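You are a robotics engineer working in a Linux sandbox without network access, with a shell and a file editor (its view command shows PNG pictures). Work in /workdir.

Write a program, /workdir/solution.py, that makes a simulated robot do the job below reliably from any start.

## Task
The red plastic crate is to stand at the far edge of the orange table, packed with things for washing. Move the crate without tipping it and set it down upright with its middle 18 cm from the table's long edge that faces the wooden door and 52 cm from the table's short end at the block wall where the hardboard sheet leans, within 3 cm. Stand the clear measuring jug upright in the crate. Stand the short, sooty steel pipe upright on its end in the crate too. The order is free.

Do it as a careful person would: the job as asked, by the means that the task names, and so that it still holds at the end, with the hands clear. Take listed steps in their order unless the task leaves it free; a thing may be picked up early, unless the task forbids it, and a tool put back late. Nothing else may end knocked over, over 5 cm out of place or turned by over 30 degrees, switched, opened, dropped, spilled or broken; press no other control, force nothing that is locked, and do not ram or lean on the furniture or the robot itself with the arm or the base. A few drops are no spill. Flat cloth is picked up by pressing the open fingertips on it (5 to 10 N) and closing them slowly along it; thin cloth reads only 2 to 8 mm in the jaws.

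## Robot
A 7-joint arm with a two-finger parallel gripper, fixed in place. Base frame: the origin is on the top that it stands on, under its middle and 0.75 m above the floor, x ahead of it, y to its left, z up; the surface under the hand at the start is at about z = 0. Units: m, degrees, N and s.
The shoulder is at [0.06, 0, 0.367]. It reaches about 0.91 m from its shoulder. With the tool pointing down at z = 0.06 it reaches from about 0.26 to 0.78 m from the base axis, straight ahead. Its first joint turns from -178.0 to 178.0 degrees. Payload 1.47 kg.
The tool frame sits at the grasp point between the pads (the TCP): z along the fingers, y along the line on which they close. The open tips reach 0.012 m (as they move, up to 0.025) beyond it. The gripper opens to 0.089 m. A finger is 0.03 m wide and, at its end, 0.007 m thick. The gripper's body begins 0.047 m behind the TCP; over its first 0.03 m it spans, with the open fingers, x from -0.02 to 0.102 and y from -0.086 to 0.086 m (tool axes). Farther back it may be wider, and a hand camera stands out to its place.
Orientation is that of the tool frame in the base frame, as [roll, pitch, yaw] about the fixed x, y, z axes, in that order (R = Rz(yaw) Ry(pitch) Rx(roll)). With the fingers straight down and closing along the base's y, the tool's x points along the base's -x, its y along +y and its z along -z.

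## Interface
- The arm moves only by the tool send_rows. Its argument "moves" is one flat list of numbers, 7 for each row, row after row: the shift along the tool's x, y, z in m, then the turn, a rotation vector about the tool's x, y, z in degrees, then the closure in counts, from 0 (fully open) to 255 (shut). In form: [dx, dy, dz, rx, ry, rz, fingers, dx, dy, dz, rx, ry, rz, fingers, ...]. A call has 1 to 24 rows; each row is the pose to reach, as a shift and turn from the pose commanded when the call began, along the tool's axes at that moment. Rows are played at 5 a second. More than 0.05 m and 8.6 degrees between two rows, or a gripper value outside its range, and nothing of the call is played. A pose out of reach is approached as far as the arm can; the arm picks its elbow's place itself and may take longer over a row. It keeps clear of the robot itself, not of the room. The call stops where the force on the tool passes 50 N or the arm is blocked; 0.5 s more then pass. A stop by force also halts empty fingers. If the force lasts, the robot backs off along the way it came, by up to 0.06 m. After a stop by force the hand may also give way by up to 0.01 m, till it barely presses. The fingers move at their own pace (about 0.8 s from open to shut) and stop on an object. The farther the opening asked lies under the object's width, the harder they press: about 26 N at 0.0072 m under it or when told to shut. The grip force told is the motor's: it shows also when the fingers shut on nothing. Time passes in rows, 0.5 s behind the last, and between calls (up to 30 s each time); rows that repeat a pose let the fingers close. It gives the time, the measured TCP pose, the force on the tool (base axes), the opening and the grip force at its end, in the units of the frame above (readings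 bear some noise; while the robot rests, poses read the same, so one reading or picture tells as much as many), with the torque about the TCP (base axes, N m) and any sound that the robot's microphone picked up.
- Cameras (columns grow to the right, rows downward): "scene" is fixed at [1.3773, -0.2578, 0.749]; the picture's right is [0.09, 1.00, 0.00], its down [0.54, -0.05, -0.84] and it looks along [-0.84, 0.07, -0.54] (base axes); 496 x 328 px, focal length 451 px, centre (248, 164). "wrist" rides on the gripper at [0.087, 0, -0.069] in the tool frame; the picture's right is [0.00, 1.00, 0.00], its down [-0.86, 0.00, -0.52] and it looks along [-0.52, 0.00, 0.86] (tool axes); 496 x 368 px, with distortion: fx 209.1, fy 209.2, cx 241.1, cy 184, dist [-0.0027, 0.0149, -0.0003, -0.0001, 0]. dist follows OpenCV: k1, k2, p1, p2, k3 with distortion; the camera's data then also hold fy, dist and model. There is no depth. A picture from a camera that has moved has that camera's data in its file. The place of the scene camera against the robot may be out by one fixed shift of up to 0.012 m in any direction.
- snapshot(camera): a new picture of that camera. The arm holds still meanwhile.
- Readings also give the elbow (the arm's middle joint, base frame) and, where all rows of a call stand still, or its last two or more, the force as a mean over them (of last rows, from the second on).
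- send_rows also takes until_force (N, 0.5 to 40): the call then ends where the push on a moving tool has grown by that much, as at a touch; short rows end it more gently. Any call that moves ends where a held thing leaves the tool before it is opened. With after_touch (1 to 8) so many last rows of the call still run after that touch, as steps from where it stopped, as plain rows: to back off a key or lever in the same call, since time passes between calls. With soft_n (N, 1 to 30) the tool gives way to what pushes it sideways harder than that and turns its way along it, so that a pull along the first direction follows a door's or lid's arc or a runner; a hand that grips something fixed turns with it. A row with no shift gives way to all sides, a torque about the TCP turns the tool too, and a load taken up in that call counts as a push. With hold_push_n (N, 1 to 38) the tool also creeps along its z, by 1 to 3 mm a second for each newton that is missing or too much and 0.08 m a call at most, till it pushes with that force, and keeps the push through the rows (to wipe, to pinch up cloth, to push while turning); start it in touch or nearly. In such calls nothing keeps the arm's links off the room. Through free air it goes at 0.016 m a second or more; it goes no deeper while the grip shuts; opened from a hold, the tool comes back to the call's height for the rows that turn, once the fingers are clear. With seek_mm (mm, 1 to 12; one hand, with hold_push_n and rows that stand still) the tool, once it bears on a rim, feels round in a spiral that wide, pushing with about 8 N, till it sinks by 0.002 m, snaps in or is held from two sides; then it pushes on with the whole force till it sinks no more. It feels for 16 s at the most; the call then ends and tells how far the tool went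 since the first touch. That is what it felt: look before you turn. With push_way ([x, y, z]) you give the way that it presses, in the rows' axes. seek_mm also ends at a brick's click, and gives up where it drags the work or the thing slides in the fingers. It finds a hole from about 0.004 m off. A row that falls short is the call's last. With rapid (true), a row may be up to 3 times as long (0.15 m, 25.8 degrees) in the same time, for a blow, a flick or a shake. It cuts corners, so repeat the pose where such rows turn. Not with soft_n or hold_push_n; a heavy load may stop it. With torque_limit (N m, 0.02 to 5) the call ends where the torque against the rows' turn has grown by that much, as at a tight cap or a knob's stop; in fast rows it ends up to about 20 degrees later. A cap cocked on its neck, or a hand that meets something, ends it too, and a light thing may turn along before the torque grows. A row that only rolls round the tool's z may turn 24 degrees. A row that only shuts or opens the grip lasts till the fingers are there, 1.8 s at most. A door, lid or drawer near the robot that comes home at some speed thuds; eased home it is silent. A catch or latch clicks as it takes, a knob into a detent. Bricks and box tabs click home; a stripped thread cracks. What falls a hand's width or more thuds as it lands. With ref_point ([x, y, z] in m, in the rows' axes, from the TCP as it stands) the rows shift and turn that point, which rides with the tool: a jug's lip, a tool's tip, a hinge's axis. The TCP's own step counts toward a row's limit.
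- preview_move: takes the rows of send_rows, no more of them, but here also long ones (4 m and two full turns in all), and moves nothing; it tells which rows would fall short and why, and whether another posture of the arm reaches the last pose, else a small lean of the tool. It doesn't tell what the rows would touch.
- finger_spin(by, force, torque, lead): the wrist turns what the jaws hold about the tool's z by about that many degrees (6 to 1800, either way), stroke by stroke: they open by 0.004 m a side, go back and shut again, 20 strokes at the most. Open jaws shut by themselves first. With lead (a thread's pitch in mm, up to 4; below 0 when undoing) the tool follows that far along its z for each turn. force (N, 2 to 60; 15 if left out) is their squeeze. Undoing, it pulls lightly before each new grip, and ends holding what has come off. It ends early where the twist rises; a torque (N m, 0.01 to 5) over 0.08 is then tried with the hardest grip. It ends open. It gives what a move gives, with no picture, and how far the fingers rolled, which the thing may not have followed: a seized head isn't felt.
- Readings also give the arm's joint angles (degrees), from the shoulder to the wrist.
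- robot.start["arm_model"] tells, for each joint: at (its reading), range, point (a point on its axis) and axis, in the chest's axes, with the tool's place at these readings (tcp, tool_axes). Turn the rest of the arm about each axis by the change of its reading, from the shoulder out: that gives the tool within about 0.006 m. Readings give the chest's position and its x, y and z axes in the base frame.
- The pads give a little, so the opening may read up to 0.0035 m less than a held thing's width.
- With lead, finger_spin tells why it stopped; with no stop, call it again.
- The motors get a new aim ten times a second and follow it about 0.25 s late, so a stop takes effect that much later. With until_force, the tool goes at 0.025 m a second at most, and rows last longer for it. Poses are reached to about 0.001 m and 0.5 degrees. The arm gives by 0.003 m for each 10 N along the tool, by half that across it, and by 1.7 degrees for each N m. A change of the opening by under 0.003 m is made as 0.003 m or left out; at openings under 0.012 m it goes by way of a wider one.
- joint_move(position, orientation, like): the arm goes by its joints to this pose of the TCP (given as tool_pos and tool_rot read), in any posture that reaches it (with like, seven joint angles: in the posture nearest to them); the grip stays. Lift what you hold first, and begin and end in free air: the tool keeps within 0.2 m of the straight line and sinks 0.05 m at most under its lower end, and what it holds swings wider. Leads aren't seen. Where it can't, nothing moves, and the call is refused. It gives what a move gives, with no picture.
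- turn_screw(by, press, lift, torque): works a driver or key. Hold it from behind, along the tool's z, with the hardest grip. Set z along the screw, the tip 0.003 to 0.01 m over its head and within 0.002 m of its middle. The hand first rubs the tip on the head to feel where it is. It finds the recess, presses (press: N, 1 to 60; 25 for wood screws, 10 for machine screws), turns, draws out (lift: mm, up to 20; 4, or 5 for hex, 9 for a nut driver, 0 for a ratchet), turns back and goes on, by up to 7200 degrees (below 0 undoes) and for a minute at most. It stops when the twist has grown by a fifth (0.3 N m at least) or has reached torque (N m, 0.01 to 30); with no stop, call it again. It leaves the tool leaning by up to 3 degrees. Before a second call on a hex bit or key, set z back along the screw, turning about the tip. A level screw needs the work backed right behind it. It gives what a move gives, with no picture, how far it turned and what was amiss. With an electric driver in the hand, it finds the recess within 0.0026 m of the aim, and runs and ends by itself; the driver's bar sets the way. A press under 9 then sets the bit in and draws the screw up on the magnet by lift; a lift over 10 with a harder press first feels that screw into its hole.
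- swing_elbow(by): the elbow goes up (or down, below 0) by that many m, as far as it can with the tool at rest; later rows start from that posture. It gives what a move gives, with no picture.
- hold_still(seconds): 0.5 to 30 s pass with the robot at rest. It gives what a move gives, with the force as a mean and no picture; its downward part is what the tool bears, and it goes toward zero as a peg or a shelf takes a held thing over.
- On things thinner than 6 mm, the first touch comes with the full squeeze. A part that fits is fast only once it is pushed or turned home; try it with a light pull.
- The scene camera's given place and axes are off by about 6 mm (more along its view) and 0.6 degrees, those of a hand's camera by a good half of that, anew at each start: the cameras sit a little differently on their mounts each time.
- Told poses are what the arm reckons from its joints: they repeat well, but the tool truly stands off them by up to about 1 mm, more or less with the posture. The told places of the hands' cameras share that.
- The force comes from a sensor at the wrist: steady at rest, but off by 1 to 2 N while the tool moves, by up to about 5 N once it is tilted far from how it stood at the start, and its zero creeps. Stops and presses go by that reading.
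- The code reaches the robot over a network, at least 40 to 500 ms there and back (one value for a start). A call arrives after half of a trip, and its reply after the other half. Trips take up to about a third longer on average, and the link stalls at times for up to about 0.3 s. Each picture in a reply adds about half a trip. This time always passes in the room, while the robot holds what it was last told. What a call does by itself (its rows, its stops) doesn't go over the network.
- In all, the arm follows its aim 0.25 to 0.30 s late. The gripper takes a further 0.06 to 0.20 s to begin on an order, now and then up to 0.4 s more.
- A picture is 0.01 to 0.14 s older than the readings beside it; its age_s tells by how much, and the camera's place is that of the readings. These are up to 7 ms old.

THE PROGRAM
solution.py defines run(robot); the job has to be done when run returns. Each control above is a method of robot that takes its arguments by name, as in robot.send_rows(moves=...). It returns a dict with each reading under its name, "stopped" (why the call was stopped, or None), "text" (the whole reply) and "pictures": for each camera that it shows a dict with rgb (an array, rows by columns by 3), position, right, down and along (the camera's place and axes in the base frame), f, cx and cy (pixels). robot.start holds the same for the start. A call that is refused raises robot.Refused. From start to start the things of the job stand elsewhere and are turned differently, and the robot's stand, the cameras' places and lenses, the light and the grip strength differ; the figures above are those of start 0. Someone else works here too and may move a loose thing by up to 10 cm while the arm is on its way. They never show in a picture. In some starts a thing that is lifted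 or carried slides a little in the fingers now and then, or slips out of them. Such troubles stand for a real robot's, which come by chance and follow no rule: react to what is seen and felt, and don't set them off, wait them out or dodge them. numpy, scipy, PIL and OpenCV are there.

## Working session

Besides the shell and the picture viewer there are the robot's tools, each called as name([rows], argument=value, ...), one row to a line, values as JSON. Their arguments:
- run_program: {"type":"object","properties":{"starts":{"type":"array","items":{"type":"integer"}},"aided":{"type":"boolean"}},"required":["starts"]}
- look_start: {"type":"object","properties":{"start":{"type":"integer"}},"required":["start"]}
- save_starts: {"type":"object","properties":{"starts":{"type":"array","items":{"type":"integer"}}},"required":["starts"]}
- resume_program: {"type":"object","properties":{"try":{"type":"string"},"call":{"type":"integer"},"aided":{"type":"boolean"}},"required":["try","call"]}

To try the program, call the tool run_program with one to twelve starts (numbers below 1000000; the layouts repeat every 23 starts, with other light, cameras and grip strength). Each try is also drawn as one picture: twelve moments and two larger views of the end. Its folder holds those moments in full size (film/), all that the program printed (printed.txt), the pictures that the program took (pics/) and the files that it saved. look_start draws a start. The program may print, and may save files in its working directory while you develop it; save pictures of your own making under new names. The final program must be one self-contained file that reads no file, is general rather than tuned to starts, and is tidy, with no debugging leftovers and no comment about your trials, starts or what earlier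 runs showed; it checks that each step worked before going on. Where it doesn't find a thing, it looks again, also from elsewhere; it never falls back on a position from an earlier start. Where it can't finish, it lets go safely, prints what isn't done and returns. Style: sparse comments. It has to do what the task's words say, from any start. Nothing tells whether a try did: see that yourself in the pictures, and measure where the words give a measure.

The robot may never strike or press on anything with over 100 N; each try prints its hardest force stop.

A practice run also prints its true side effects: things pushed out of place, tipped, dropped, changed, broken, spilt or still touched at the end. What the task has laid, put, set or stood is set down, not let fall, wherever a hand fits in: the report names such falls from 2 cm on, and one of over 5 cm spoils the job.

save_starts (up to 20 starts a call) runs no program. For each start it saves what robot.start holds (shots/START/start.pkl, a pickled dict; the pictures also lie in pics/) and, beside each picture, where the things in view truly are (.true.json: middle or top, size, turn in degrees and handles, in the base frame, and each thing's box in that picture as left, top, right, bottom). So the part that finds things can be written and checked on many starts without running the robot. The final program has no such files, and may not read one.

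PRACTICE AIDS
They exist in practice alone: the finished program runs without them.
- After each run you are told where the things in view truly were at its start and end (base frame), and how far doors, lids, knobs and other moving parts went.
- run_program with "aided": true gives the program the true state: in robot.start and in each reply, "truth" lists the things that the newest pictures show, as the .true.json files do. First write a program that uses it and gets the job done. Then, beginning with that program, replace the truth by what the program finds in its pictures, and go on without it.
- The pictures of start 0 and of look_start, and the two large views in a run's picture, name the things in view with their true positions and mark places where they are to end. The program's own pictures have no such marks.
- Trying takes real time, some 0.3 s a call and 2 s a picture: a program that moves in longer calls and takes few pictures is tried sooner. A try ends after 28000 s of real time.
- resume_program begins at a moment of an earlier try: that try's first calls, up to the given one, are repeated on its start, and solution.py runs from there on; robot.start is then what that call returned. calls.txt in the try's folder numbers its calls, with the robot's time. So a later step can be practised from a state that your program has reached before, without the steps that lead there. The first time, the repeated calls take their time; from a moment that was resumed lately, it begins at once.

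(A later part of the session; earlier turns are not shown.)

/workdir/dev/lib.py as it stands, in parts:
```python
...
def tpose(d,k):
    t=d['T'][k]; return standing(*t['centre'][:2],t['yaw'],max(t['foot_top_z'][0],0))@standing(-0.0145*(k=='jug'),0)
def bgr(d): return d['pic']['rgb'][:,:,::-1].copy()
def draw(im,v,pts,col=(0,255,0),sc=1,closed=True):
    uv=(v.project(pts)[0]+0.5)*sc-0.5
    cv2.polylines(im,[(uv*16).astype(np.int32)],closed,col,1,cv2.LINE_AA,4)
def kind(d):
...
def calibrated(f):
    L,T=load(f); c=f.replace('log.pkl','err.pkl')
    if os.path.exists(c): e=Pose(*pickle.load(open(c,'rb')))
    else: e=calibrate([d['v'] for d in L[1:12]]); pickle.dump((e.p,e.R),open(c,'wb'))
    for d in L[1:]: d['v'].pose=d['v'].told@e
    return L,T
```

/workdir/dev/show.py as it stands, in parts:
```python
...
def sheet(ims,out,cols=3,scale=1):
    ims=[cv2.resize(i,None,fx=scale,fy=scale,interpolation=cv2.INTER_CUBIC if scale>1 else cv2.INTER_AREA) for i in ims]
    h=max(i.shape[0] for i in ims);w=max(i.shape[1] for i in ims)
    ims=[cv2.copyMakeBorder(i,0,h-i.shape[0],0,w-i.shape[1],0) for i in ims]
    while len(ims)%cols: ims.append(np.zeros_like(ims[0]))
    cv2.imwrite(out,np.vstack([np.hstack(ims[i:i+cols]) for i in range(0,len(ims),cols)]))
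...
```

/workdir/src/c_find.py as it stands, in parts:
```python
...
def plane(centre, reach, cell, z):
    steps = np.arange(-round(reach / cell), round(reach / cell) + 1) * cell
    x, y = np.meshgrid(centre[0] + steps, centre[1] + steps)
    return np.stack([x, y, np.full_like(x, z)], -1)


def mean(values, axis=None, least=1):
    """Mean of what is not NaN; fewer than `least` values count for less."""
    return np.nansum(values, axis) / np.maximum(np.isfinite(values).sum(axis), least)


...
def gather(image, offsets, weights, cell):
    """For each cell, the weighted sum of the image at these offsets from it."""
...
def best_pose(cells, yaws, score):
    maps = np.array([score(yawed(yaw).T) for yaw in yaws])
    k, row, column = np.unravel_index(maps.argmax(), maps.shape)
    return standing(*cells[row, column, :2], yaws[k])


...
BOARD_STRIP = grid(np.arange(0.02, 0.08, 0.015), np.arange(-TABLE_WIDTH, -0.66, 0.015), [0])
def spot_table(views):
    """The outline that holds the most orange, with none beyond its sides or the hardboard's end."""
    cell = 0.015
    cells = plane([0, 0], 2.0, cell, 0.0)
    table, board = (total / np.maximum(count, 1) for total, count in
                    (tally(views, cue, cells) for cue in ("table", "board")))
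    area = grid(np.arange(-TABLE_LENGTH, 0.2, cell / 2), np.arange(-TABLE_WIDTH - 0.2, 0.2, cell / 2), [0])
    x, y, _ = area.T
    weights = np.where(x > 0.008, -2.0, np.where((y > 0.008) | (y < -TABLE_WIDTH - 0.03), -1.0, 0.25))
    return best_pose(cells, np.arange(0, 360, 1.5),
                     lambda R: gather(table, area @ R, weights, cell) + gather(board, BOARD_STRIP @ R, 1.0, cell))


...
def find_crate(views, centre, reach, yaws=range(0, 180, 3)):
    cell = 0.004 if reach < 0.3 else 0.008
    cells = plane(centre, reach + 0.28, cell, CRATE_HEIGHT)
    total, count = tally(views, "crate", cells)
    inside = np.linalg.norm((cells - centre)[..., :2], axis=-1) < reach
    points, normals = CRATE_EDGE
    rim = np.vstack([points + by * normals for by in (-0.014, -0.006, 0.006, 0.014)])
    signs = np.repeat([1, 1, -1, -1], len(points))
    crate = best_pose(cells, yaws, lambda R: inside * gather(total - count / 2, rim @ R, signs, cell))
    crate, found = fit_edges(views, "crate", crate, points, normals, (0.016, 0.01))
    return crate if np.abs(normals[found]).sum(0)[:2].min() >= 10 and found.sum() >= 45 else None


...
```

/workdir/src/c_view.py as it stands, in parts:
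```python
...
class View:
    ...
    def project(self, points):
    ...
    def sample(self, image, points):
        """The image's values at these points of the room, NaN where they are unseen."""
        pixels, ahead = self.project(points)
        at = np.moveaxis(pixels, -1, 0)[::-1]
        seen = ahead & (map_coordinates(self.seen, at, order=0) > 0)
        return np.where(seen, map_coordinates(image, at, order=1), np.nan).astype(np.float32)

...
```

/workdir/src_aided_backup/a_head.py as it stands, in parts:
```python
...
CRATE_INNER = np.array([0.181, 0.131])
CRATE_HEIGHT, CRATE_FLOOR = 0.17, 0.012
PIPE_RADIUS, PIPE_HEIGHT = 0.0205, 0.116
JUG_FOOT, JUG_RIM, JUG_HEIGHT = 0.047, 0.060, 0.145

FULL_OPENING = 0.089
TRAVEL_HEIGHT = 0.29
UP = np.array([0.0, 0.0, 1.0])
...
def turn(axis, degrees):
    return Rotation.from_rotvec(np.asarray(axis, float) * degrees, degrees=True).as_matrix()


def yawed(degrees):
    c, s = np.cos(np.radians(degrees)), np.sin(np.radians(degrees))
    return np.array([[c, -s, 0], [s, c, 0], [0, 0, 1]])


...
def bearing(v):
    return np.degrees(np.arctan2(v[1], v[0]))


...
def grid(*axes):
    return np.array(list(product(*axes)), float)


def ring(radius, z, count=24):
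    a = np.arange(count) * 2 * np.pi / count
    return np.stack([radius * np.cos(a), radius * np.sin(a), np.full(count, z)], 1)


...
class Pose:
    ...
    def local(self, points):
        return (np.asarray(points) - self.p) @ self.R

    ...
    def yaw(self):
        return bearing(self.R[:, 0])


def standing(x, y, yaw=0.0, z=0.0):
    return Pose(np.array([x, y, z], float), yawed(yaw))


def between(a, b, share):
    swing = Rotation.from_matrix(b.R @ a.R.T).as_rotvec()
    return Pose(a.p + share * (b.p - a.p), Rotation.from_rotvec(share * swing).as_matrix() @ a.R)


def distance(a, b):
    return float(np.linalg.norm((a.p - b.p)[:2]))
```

View /workdir/dev/v.png

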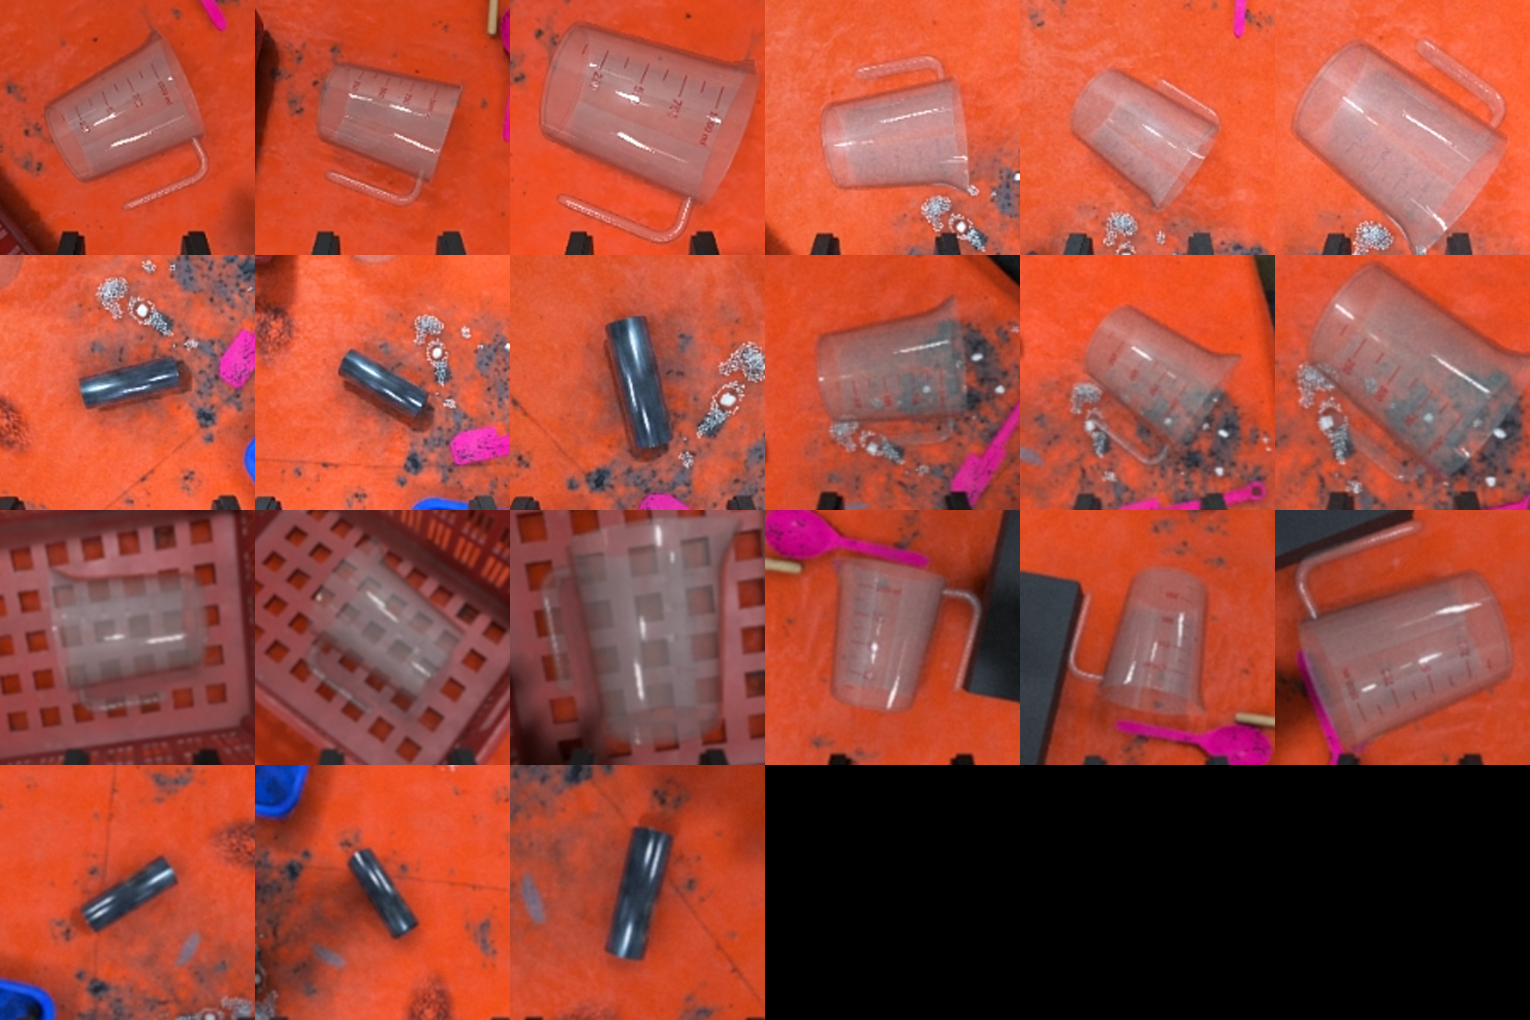

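```bash
cd /workdir; python - <<'EOF'
s=open('src/a_head.py').read()
s=s.replace('''JUG_FOOT, JUG_RIM, JUG_HEIGHT = 0.047, 0.060, 0.145
''','''JUG_FOOT, JUG_RIM, JUG_HEIGHT = 0.047, 0.060, 0.145
RADII = {"pipe": (PIPE_RADIUS, PIPE_RADIUS), "jug": (JUG_FOOT, JUG_RIM)}
HEIGHT = {"crate": CRATE_HEIGHT, "pipe": PIPE_HEIGHT, "jug": JUG_HEIGHT}
''')
s=s.replace('''def between(a, b, share):''','''def lying(name, x, y, yaw, z):
    """On its side at height z, with its middle over x, y and its mouth toward yaw."""
    foot, mouth = RADII[name]
    R = yawed(yaw) @ turn([0, 1, 0], np.degrees(np.arctan2(HEIGHT[name], mouth - foot)))
    return Pose([x, y, z + (foot + mouth) / 2] - R[:, 2] * HEIGHT[name] / 2, R)


def middle(name, pose):
    return pose(HEIGHT[name] / 2 * UP)


def between(a, b, share):''')
s=s.replace('''        return bearing(self.R[:, 0])
''','''        return bearing(self.R[:, 0])

    @property
    def upright(self):
        return self.R[2, 2] > 0.9
''')
open('src/a_head.py','w').write(s)
s=open('src/c_find.py').read()
s=s.replace('''    maps = np.array([score(yawed(yaw).T) for yaw in yaws])
    k, row, column = np.unravel_index(maps.argmax(), maps.shape)
    return standing(*cells[row, column, :2], yaws[k])''','''    maps = np.array([score(yawed(yaw).T) for yaw in yaws])
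    k, row, column = np.unravel_index(maps.argmax(), maps.shape)
    return float(maps.max()), standing(*cells[row, column, :2], yaws[k])''')
s=s.replace("gather(board, BOARD_STRIP @ R, 1.0, cell))","gather(board, BOARD_STRIP @ R, 1.0, cell))[1]")
s=s.replace("crate = best_pose(cells, yaws, lambda R: inside * gather(total - count / 2, rim @ R, signs, cell))","_, crate = best_pose(cells, yaws, lambda R: inside * gather(total - count / 2, rim @ R, signs, cell))")
s=s.rstrip()+'''


def silhouette(view, points, level, count=64):
    """The outline of points as the view shows it on a level plane, with its outward normals."""
    camera = view.pose.p
    flat = camera + (points - camera) * (camera[2] - level) / (camera[2] - points[:, 2:])
    hull = cv2.convexHull(flat[:, :2].astype(np.float32))[:, 0]
    hull = np.vstack([hull, hull[:1]])
    along = np.r_[0, np.cumsum(np.linalg.norm(np.diff(hull, axis=0), axis=1))]
    outline = np.stack([np.interp(np.arange(count) * along[-1] / count, along, c) for c in hull.T], 1)
    normals = (np.roll(outline, -1, 0) - np.roll(outline, 1, 0)) @ [[0, -1], [1, 0]]
    return outline, normals / np.linalg.norm(normals, axis=1)[:, None]


def find_lying(name, views, centre, reach, z, cell, yaws):
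    """Score and pose of the best match for the thing on its side, which is hazier than what is round it."""
    foot, mouth = RADII[name]
    level = z + (foot + mouth) / 2
    body = lying(name, 0, 0, 0, z)(np.vstack([ring(foot, 0), ring(mouth, HEIGHT[name])]))
    cells = plane(centre, reach + 0.12, cell, level)
    slopes, seen = [], 0
    for view in views:
        haze = view.sample(view.haze, cells)
        dy, dx = np.gradient(cv2.GaussianBlur(np.minimum(haze, 1), (5, 5), 0.003 / cell), cell)
        slopes.append(np.nan_to_num([dx, dy] / (np.hypot(dx, dy) + 4)))
        seen += cv2.blur(np.isfinite(haze).astype(np.float32), (round(HEIGHT[name] / cell),) * 2)
    weight = (np.abs(cells - centre)[..., :2].max(-1) <= reach) / np.maximum(seen, min(len(views), 2))

    def score(R):
        total = 0
        for view, slope in zip(views, slopes):
            outline, normals = silhouette(view, body @ R + centre * [1, 1, 0], level)
            total -= sum(gather(*pair, cell) for pair in zip(slope, [outline - centre[:2]] * 2, normals.T / len(outline)))
        return weight * total

    best, pose = best_pose(cells, yaws, score)
    return best, lying(name, *pose.p[:2], pose.yaw, z)


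def with_handle(views, jug):
    """The lying jug rolled to where its handle shows as a pale line."""
    bar = grid([0.092], [0], np.linspace(0.045, 0.115, 12))

    def ridge(view, pose):
        across = np.cross(pose.R[:, 2], pose(bar[6]) - view.pose.p)
        left, on, right = (view.sample(view.haze, pose(bar) + by * across / np.linalg.norm(across))
                           for by in (-0.012, 0, 0.012))
        return mean(np.clip((on - np.maximum(left, right)) / 0.05, -1, 1), 0, len(bar))

    poses = [jug @ standing(0, 0, side * roll) for side in (-1, 1) for roll in range(60, 150, 3)]
    return max(poses, key=lambda pose: sum(ridge(view, pose) for view in views))
'''
open('src/c_find.py','w').write(s)
EOF
cat > dev/lying_test.py <<'EOF'
exec(open('dev/lib.py').read())
ims=[]
for f in sorted(glob.glob('runs/015*/log.pkl')):
    L,T=calibrated(f)
    for n in ('jug','pipe'):
        D=[d for d in L[1:] if d['T'][n] and d['T'][n].get('tilt',0)>20 and d['tag'].startswith('look_at<') and 'locate' not in d['tag'] and 'survey' not in d['tag']]
        if not D:
            d=[d for d in L[1:] if kind(d)==('top',n)][-1]; s,p=find_lying(n,[d['v']],tpose(d,n).p,0.2,0,0.004,range(0,360,6)); print('   none',n,round(s,2),end=''); continue
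        t=D[1]['T'][n]; c=np.array(t['centre']); z=0.012*(np.abs(tpose(D[1],'crate').local(c))[:2]<CRATE_INNER).all()
        V=[D[1]['v'],D[2]['v']]; t0=time.time()
        s0,p0=find_lying(n,[D[0]['v']],c+[.08,.06,0],0.2,z,0.004,range(0,360,6)); 
        s1,p1=find_lying(n,V,c+[.08,.06,0],0.2,z,0.004,range(0,360,6)); y=bearing(p1.R[:,2])
        s,p=find_lying(n,V,middle(n,p1),0.02,z,0.0015,np.arange(-9,10,1.5)+y)
        o=f"\n{f[5:17]} {n} far {s0:.2f}@{1000*distance(p0,p):.0f} {s1:.2f}@{1000*distance(p1,p):.0f} fine {s:.2f} {time.time()-t0:.1f}s"
        if n=='jug':
            p=with_handle(V,p); o+=f" centre {1000*p.local(c)-[14.5,0,72.5]} handle {1000*p.local(t['handles'][0])}"
        else: o+=f" centre {1000*p.local(c)-[0,0,58]}"
        print(o,end='')
        for d in (D[1],D[2],D[4]):
            u=d['v'].project(c)[0].astype(int); im=cv2.resize(bgr(d),None,fx=2,fy=2)
            for r,h in zip(RADII[n],(0,HEIGHT[n])): draw(im,d['v'],p(ring(r,h)),sc=2)
            if n=='jug': draw(im,d['v'],p(np.array([[.092,0,.045],[.092,0,.115]])),sc=2)
            ims.append(cv2.copyMakeBorder(im,150,150,150,150,0)[2*u[1]:2*u[1]+300,2*u[0]:2*u[0]+300])
sheet(ims,'dev/v.png',6,0.8)
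EOF
python dev/lying_test.py
```

```text
015_start104 jug far 0.76@5 0.72@3 fine 0.84 0.7s centre [ 2.824  0.034 -0.61 ] handle [97.16   1.201 78.663]   none pipe 0.62
015_start106 jug far 0.80@11 0.65@3 fine 0.82 0.7s centre [ 0.267 -0.696 -3.31 ] handle [ 94.175 -12.261  73.615]
015_start106 pipe far 0.88@2 0.87@3 fine 0.90 0.7s centre [-0.5    0.85   1.236]   none jug 0.43   none pipe 0.58   none jug 0.53   none pipe 0.54   none jug 0.46   none pipe 0.5
015_start96/ jug far 0.80@14 0.58@28 fine 0.62 0.7s centre [ 3.26   0.806 -1.638] handle [96.213 16.682 76.436]   none pipe 0.62
015_start98/ jug far 0.61@155 0.52@24 fine 0.56 0.8s centre [1.57  0.826 2.561] handle [92.807 10.641 51.713]   none pipe 0.6
015_start99/ jug far 0.76@16 0.66@20 fine 0.79 1.1s centre [-27.878  -0.299   3.799] handle [-93.672  -5.87   83.703]
015_start99/ pipe far 0.88@4 0.88@1 fine 0.91 1.0s centre [-0.5   -1.279 -0.784]
```

View /workdir/dev/v.png

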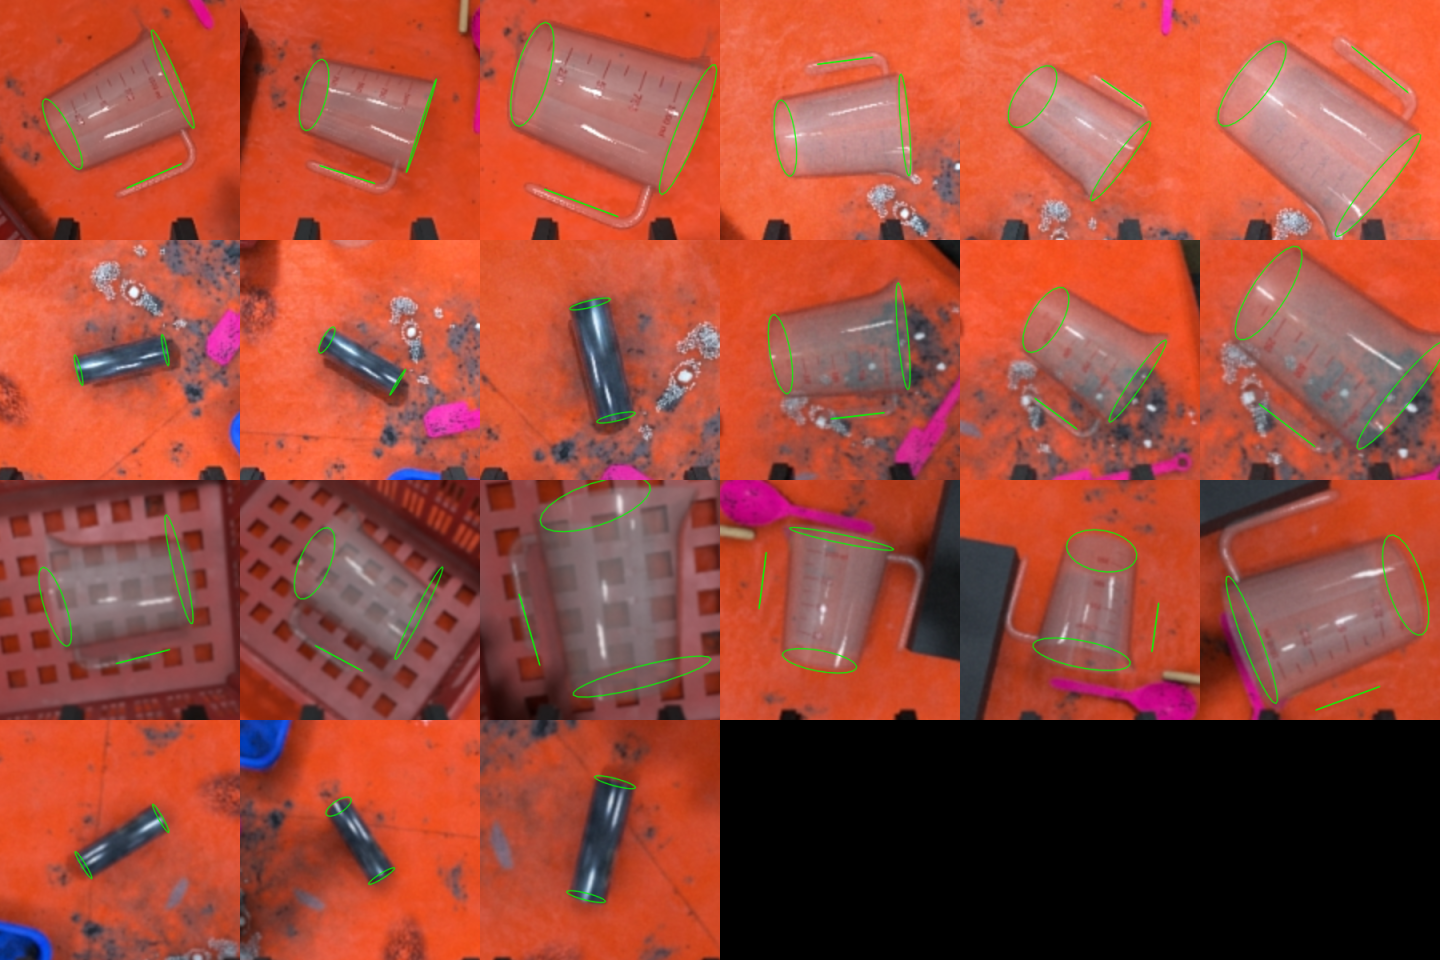

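```bash
cd /workdir; wc -l src/*; cat dev/build.sh; cat src/a_head.py src/b_arm.py
```

```text
  121 src/a_head.py
  140 src/b_arm.py
  291 src/c_find.py
   93 src/c_view.py
  181 src/d_plan.py
  225 src/e_job.py
 1051 total
#!/bin/bash
cd /workdir
python - "$@" <<'PY'
import sys,re
parts=[open(f'src/{n}.py').read().strip('\n') for n in ['a_head','b_arm','c_view','c_find','d_plan','e_job']]
s='\n\n\n'.join(parts)+'\n'
if sys.argv[1:]!=['final']: s+=''.join(open(f'dev/{n}.py').read() for n in sys.argv[1:]+['tail'])
open('solution.py','w').write(s); compile(s,'solution.py','exec'); print(len(s.split('\n')),'lines')
PY
"""Moves the red crate to its place on the orange table and stands the pipe and the jug in it."""
from dataclasses import dataclass, replace
from itertools import combinations, product

import cv2
import numpy as np
from scipy.ndimage import map_coordinates
from scipy.optimize import least_squares
from scipy.spatial.transform import Rotation

FROM_LONG_EDGE, FROM_SHORT_END = 0.18, 0.52
TABLE_LENGTH, TABLE_WIDTH = 1.40, 0.84

CRATE_HALF = np.array([0.20, 0.15])
CRATE_INNER = np.array([0.181, 0.131])
CRATE_HEIGHT, CRATE_FLOOR = 0.17, 0.012
PIPE_RADIUS, PIPE_HEIGHT = 0.0205, 0.116
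JUG_FOOT, JUG_RIM, JUG_HEIGHT = 0.047, 0.060, 0.145
RADII = {"pipe": (PIPE_RADIUS, PIPE_RADIUS), "jug": (JUG_FOOT, JUG_RIM)}
HEIGHT = {"crate": CRATE_HEIGHT, "pipe": PIPE_HEIGHT, "jug": JUG_HEIGHT}

FULL_OPENING = 0.089
TRAVEL_HEIGHT = 0.29
UP = np.array([0.0, 0.0, 1.0])


class Failed(Exception):
    """A step did not work."""


def turn(axis, degrees):
    return Rotation.from_rotvec(np.asarray(axis, float) * degrees, degrees=True).as_matrix()


def yawed(degrees):
    c, s = np.cos(np.radians(degrees)), np.sin(np.radians(degrees))
    return np.array([[c, -s, 0], [s, c, 0], [0, 0, 1]])


def heading(degrees):
    return yawed(degrees)[:, 0]


def bearing(v):
    return np.degrees(np.arctan2(v[1], v[0]))


def wrap(degrees, period=360):
    return (degrees + period / 2) % period - period / 2


def pointing(yaw, tilt=0.0):
    """Tool axes: camera side toward yaw, fingers down and swung that way by tilt."""
    return yawed(yaw) @ turn([0, -1, 0], tilt) @ np.diag([1.0, -1.0, -1.0])


def grid(*axes):
    return np.array(list(product(*axes)), float)


def ring(radius, z, count=24):
    a = np.arange(count) * 2 * np.pi / count
    return np.stack([radius * np.cos(a), radius * np.sin(a), np.full(count, z)], 1)


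@dataclass
class Pose:
    p: np.ndarray
    R: np.ndarray

    def __call__(self, points):
        return np.asarray(points) @ self.R.T + self.p

    def __matmul__(self, other):
        return Pose(self(other.p), self.R @ other.R)

    def local(self, points):
        return (np.asarray(points) - self.p) @ self.R

    def inverse(self):
        return Pose(-self.p @ self.R, self.R.T)

    def shifted(self, by):
        return Pose(self.p + by, self.R)

    def backed(self, by):
        return self.shifted(-by * self.R[:, 2])

    @property
    def yaw(self):
        return bearing(self.R[:, 0])

    @property
    def upright(self):
        return self.R[2, 2] > 0.9


def standing(x, y, yaw=0.0, z=0.0):
    return Pose(np.array([x, y, z], float), yawed(yaw))


def lying(name, x, y, yaw, z):
    """On its side at height z, with its middle over x, y and its mouth toward yaw."""
    foot, mouth = RADII[name]
    R = yawed(yaw) @ turn([0, 1, 0], np.degrees(np.arctan2(HEIGHT[name], mouth - foot)))
    return Pose([x, y, z + (foot + mouth) / 2] - R[:, 2] * HEIGHT[name] / 2, R)


def middle(name, pose):
    return pose(HEIGHT[name] / 2 * UP)


def between(a, b, share):
    swing = Rotation.from_matrix(b.R @ a.R.T).as_rotvec()
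    return Pose(a.p + share * (b.p - a.p), Rotation.from_rotvec(share * swing).as_matrix() @ a.R)


def distance(a, b):
    return float(np.linalg.norm((a.p - b.p)[:2]))


class Kinematics:
    def __init__(self, start):
        model, chest = start["arm_model"], np.array(start["chest position"])
        self.zero = np.radians(model["at"])
        self.points = np.array(model["point"]) + chest
        self.axes = np.array(model["axis"]) / np.linalg.norm(model["axis"], axis=1)[:, None]
        self.tool = Pose(np.array(model["tcp"]) + chest, np.array(model["tool_axes"]).T)
        self.pivot = self.points[0] * [1, 1, 0]
        low, high = np.array(model["range"]).T
        # Keeps off the joint stops, a stretched or folded elbow and the post behind the arm.
        self.low = np.radians(np.maximum(low + 4, [-150, -48, -60, 32, -120, -80, -166]))
        self.high = np.radians(np.minimum(high - 4, [150, 100, 60, 180, 120, 150, 166]))

    def polar(self, p):
        return bearing(p - self.pivot), float(np.linalg.norm((p - self.pivot)[:2]))

    def at(self, azimuth, radius, z):
        return self.pivot + radius * heading(azimuth) + z * UP

    def forward(self, q):
        R, t = np.tile(np.eye(3), (len(q), 1, 1)), np.zeros((len(q), 3))
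        points, axes = [], []
        for point, axis, angle in zip(self.points, self.axes, (q - self.zero).T):
            points.append(R @ point + t)
            axes.append(R @ axis)
            R = R @ Rotation.from_rotvec(angle[:, None] * axis).as_matrix()
            t = points[-1] - R @ point
        return R @ self.tool.p + t, R @ self.tool.R, np.stack(points, 1), np.stack(axes, 1)

    def solve(self, poses):
        """Elbow-up joint angles in degrees for each pose, NaN where there are none."""
        p, R = np.array([x.p for x in poses]), np.array([x.R for x in poses])
        q = np.tile(np.radians([0.0, 0, 0, 100, 0, 70, 0]), (len(p), 1))
        q[:, 0] = np.arctan2(p[:, 1] - self.pivot[1], p[:, 0] - self.pivot[0])
        D = self.forward(q)[1].transpose(0, 2, 1) @ R
        q[:, 6] = np.arctan2(D[:, 1, 0] - D[:, 0, 1], D[:, 0, 0] + D[:, 1, 1])
        result, active = np.full_like(q, np.nan), np.arange(len(p))
        for _ in range(30):
            q = np.clip(q, self.low, self.high)
            t, Q, points, axes = self.forward(q)
            swing = Rotation.from_matrix(R[active] @ Q.transpose(0, 2, 1)).as_rotvec()
            error = np.hstack([p[active] - t, 0.3 * swing, -0.1 * q[:, 2:3]])
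            done = np.abs(error).max(1) < 5e-4
            result[active[done]] = np.degrees(q[done])
            if done.all():
                break
            J = np.concatenate([np.cross(axes, t[:, None] - points), 0.3 * axes, np.zeros((len(q), 7, 1))], 2)
            J[:, 2, 6] = 0.1
            step = np.linalg.solve(J @ J.transpose(0, 2, 1) + 2e-4 * np.eye(7), J @ error[..., None])[..., 0]
            q = (q + step / np.maximum(1, np.abs(step).max(1, keepdims=True) / 0.5))[~done]
            active = active[~done]
        return result

    def followed(self, paths):
        """For equally long paths: how many poses of each the arm can pass in a row."""
        q = self.solve([pose for path in paths for pose in path]).reshape(len(paths), -1, 7)
        jumps = np.abs(np.diff(q, axis=1, prepend=q[:, :1])).max(2)
        return np.cumprod(jumps < 75, axis=1).sum(1)


class Arm:
    def __init__(self, robot):
        self.robot, self.kin = robot, Kinematics(robot.start)
        self.state, self.closure = robot.start, 0

    @property
    def pose(self):
        return Pose(np.array(self.state["tool_pos"]),
                    Rotation.from_euler("xyz", self.state["tool_rot"], degrees=True).as_matrix())

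    @property
    def opening(self):
        return self.state["opening"]

    def play(self, poses, **options):
        """Plays poses as rows; False if the arm was stopped."""
        for first in range(0, len(poses), 24):
            origin = self.pose if first == 0 else poses[first - 1]
            rows = []
            for pose in poses[first:first + 24]:
                step = origin.inverse() @ pose
                rows += [*step.p, *Rotation.from_matrix(step.R).as_rotvec(degrees=True), self.closure]
            self.state = self.robot.send_rows(moves=[float(x) for x in rows], **options)
            if self.state["stopped"]:
                return False
        return True

    def follow(self, *path, step=0.035, swing=7.0, **options):
        poses, last = [], self.pose
        for pose in path:
            angle = np.degrees(Rotation.from_matrix(last.R.T @ pose.R).magnitude())
            count = int(max(np.linalg.norm(pose.p - last.p) / step, angle / swing)) + 1
            poses += [between(last, pose, (i + 1) / count) for i in range(count)]
            last = pose
        return self.play(poses, **options)

    def feel_to(self, pose, force, step=0.02, tries=1):
        """Goes there unless something is in the way; further tries make sure of a touch."""
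        for _ in range(tries):
            start = self.pose
            if self.follow(pose, step=step, until_force=force) or np.linalg.norm(self.pose.p - start.p) < 0.004:
                break
        return np.linalg.norm(self.pose.p - pose.p) < 0.004

    def set_opening(self, width):
        self.closure = int(np.clip(255 * (1 - width / (FULL_OPENING + 0.002)), 0, 255))
        self.play([self.pose] * 5)

    def force(self):
        self.state = self.robot.hold_still(seconds=1.5)
        return np.array(self.state["contact_force"])

    def rise(self):
        """Up to travel height, leaning toward the middle of the reach if need be."""
        pose = self.pose
        if pose.p[2] < TRAVEL_HEIGHT - 0.015:
            azimuth, radius = self.kin.polar(pose.p)
            inward = np.sign(0.45 - radius) * heading(azimuth)
            ends = [pose.shifted((TRAVEL_HEIGHT - pose.p[2]) * UP + by * inward) for by in (0, 0.03, 0.06, 0.1)]
            self.follow(ends[int(np.argmax(np.isfinite(self.kin.solve(ends)[:, 0])))])

    def travel(self, pose):
        """Through free air by the joints; False if there is no way."""
        self.rise()
        halfway = Pose(self.kin.at(self.kin.polar(pose.p)[0], 0.45, 0.45), pointing(self.kin.polar(pose.p)[0]))
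        return self.joint_move(pose) or (self.joint_move(halfway) and self.joint_move(pose))

    def joint_move(self, pose):
        joints = self.kin.solve([pose])[0]
        if np.isnan(joints[0]):
            return False
        try:
            self.state = self.robot.joint_move(
                position=pose.p.tolist(), like=joints.tolist(),
                orientation=Rotation.from_matrix(pose.R).as_euler("xyz", degrees=True).tolist())
        except self.robot.Refused:
            return False
        return not self.state["stopped"]
```

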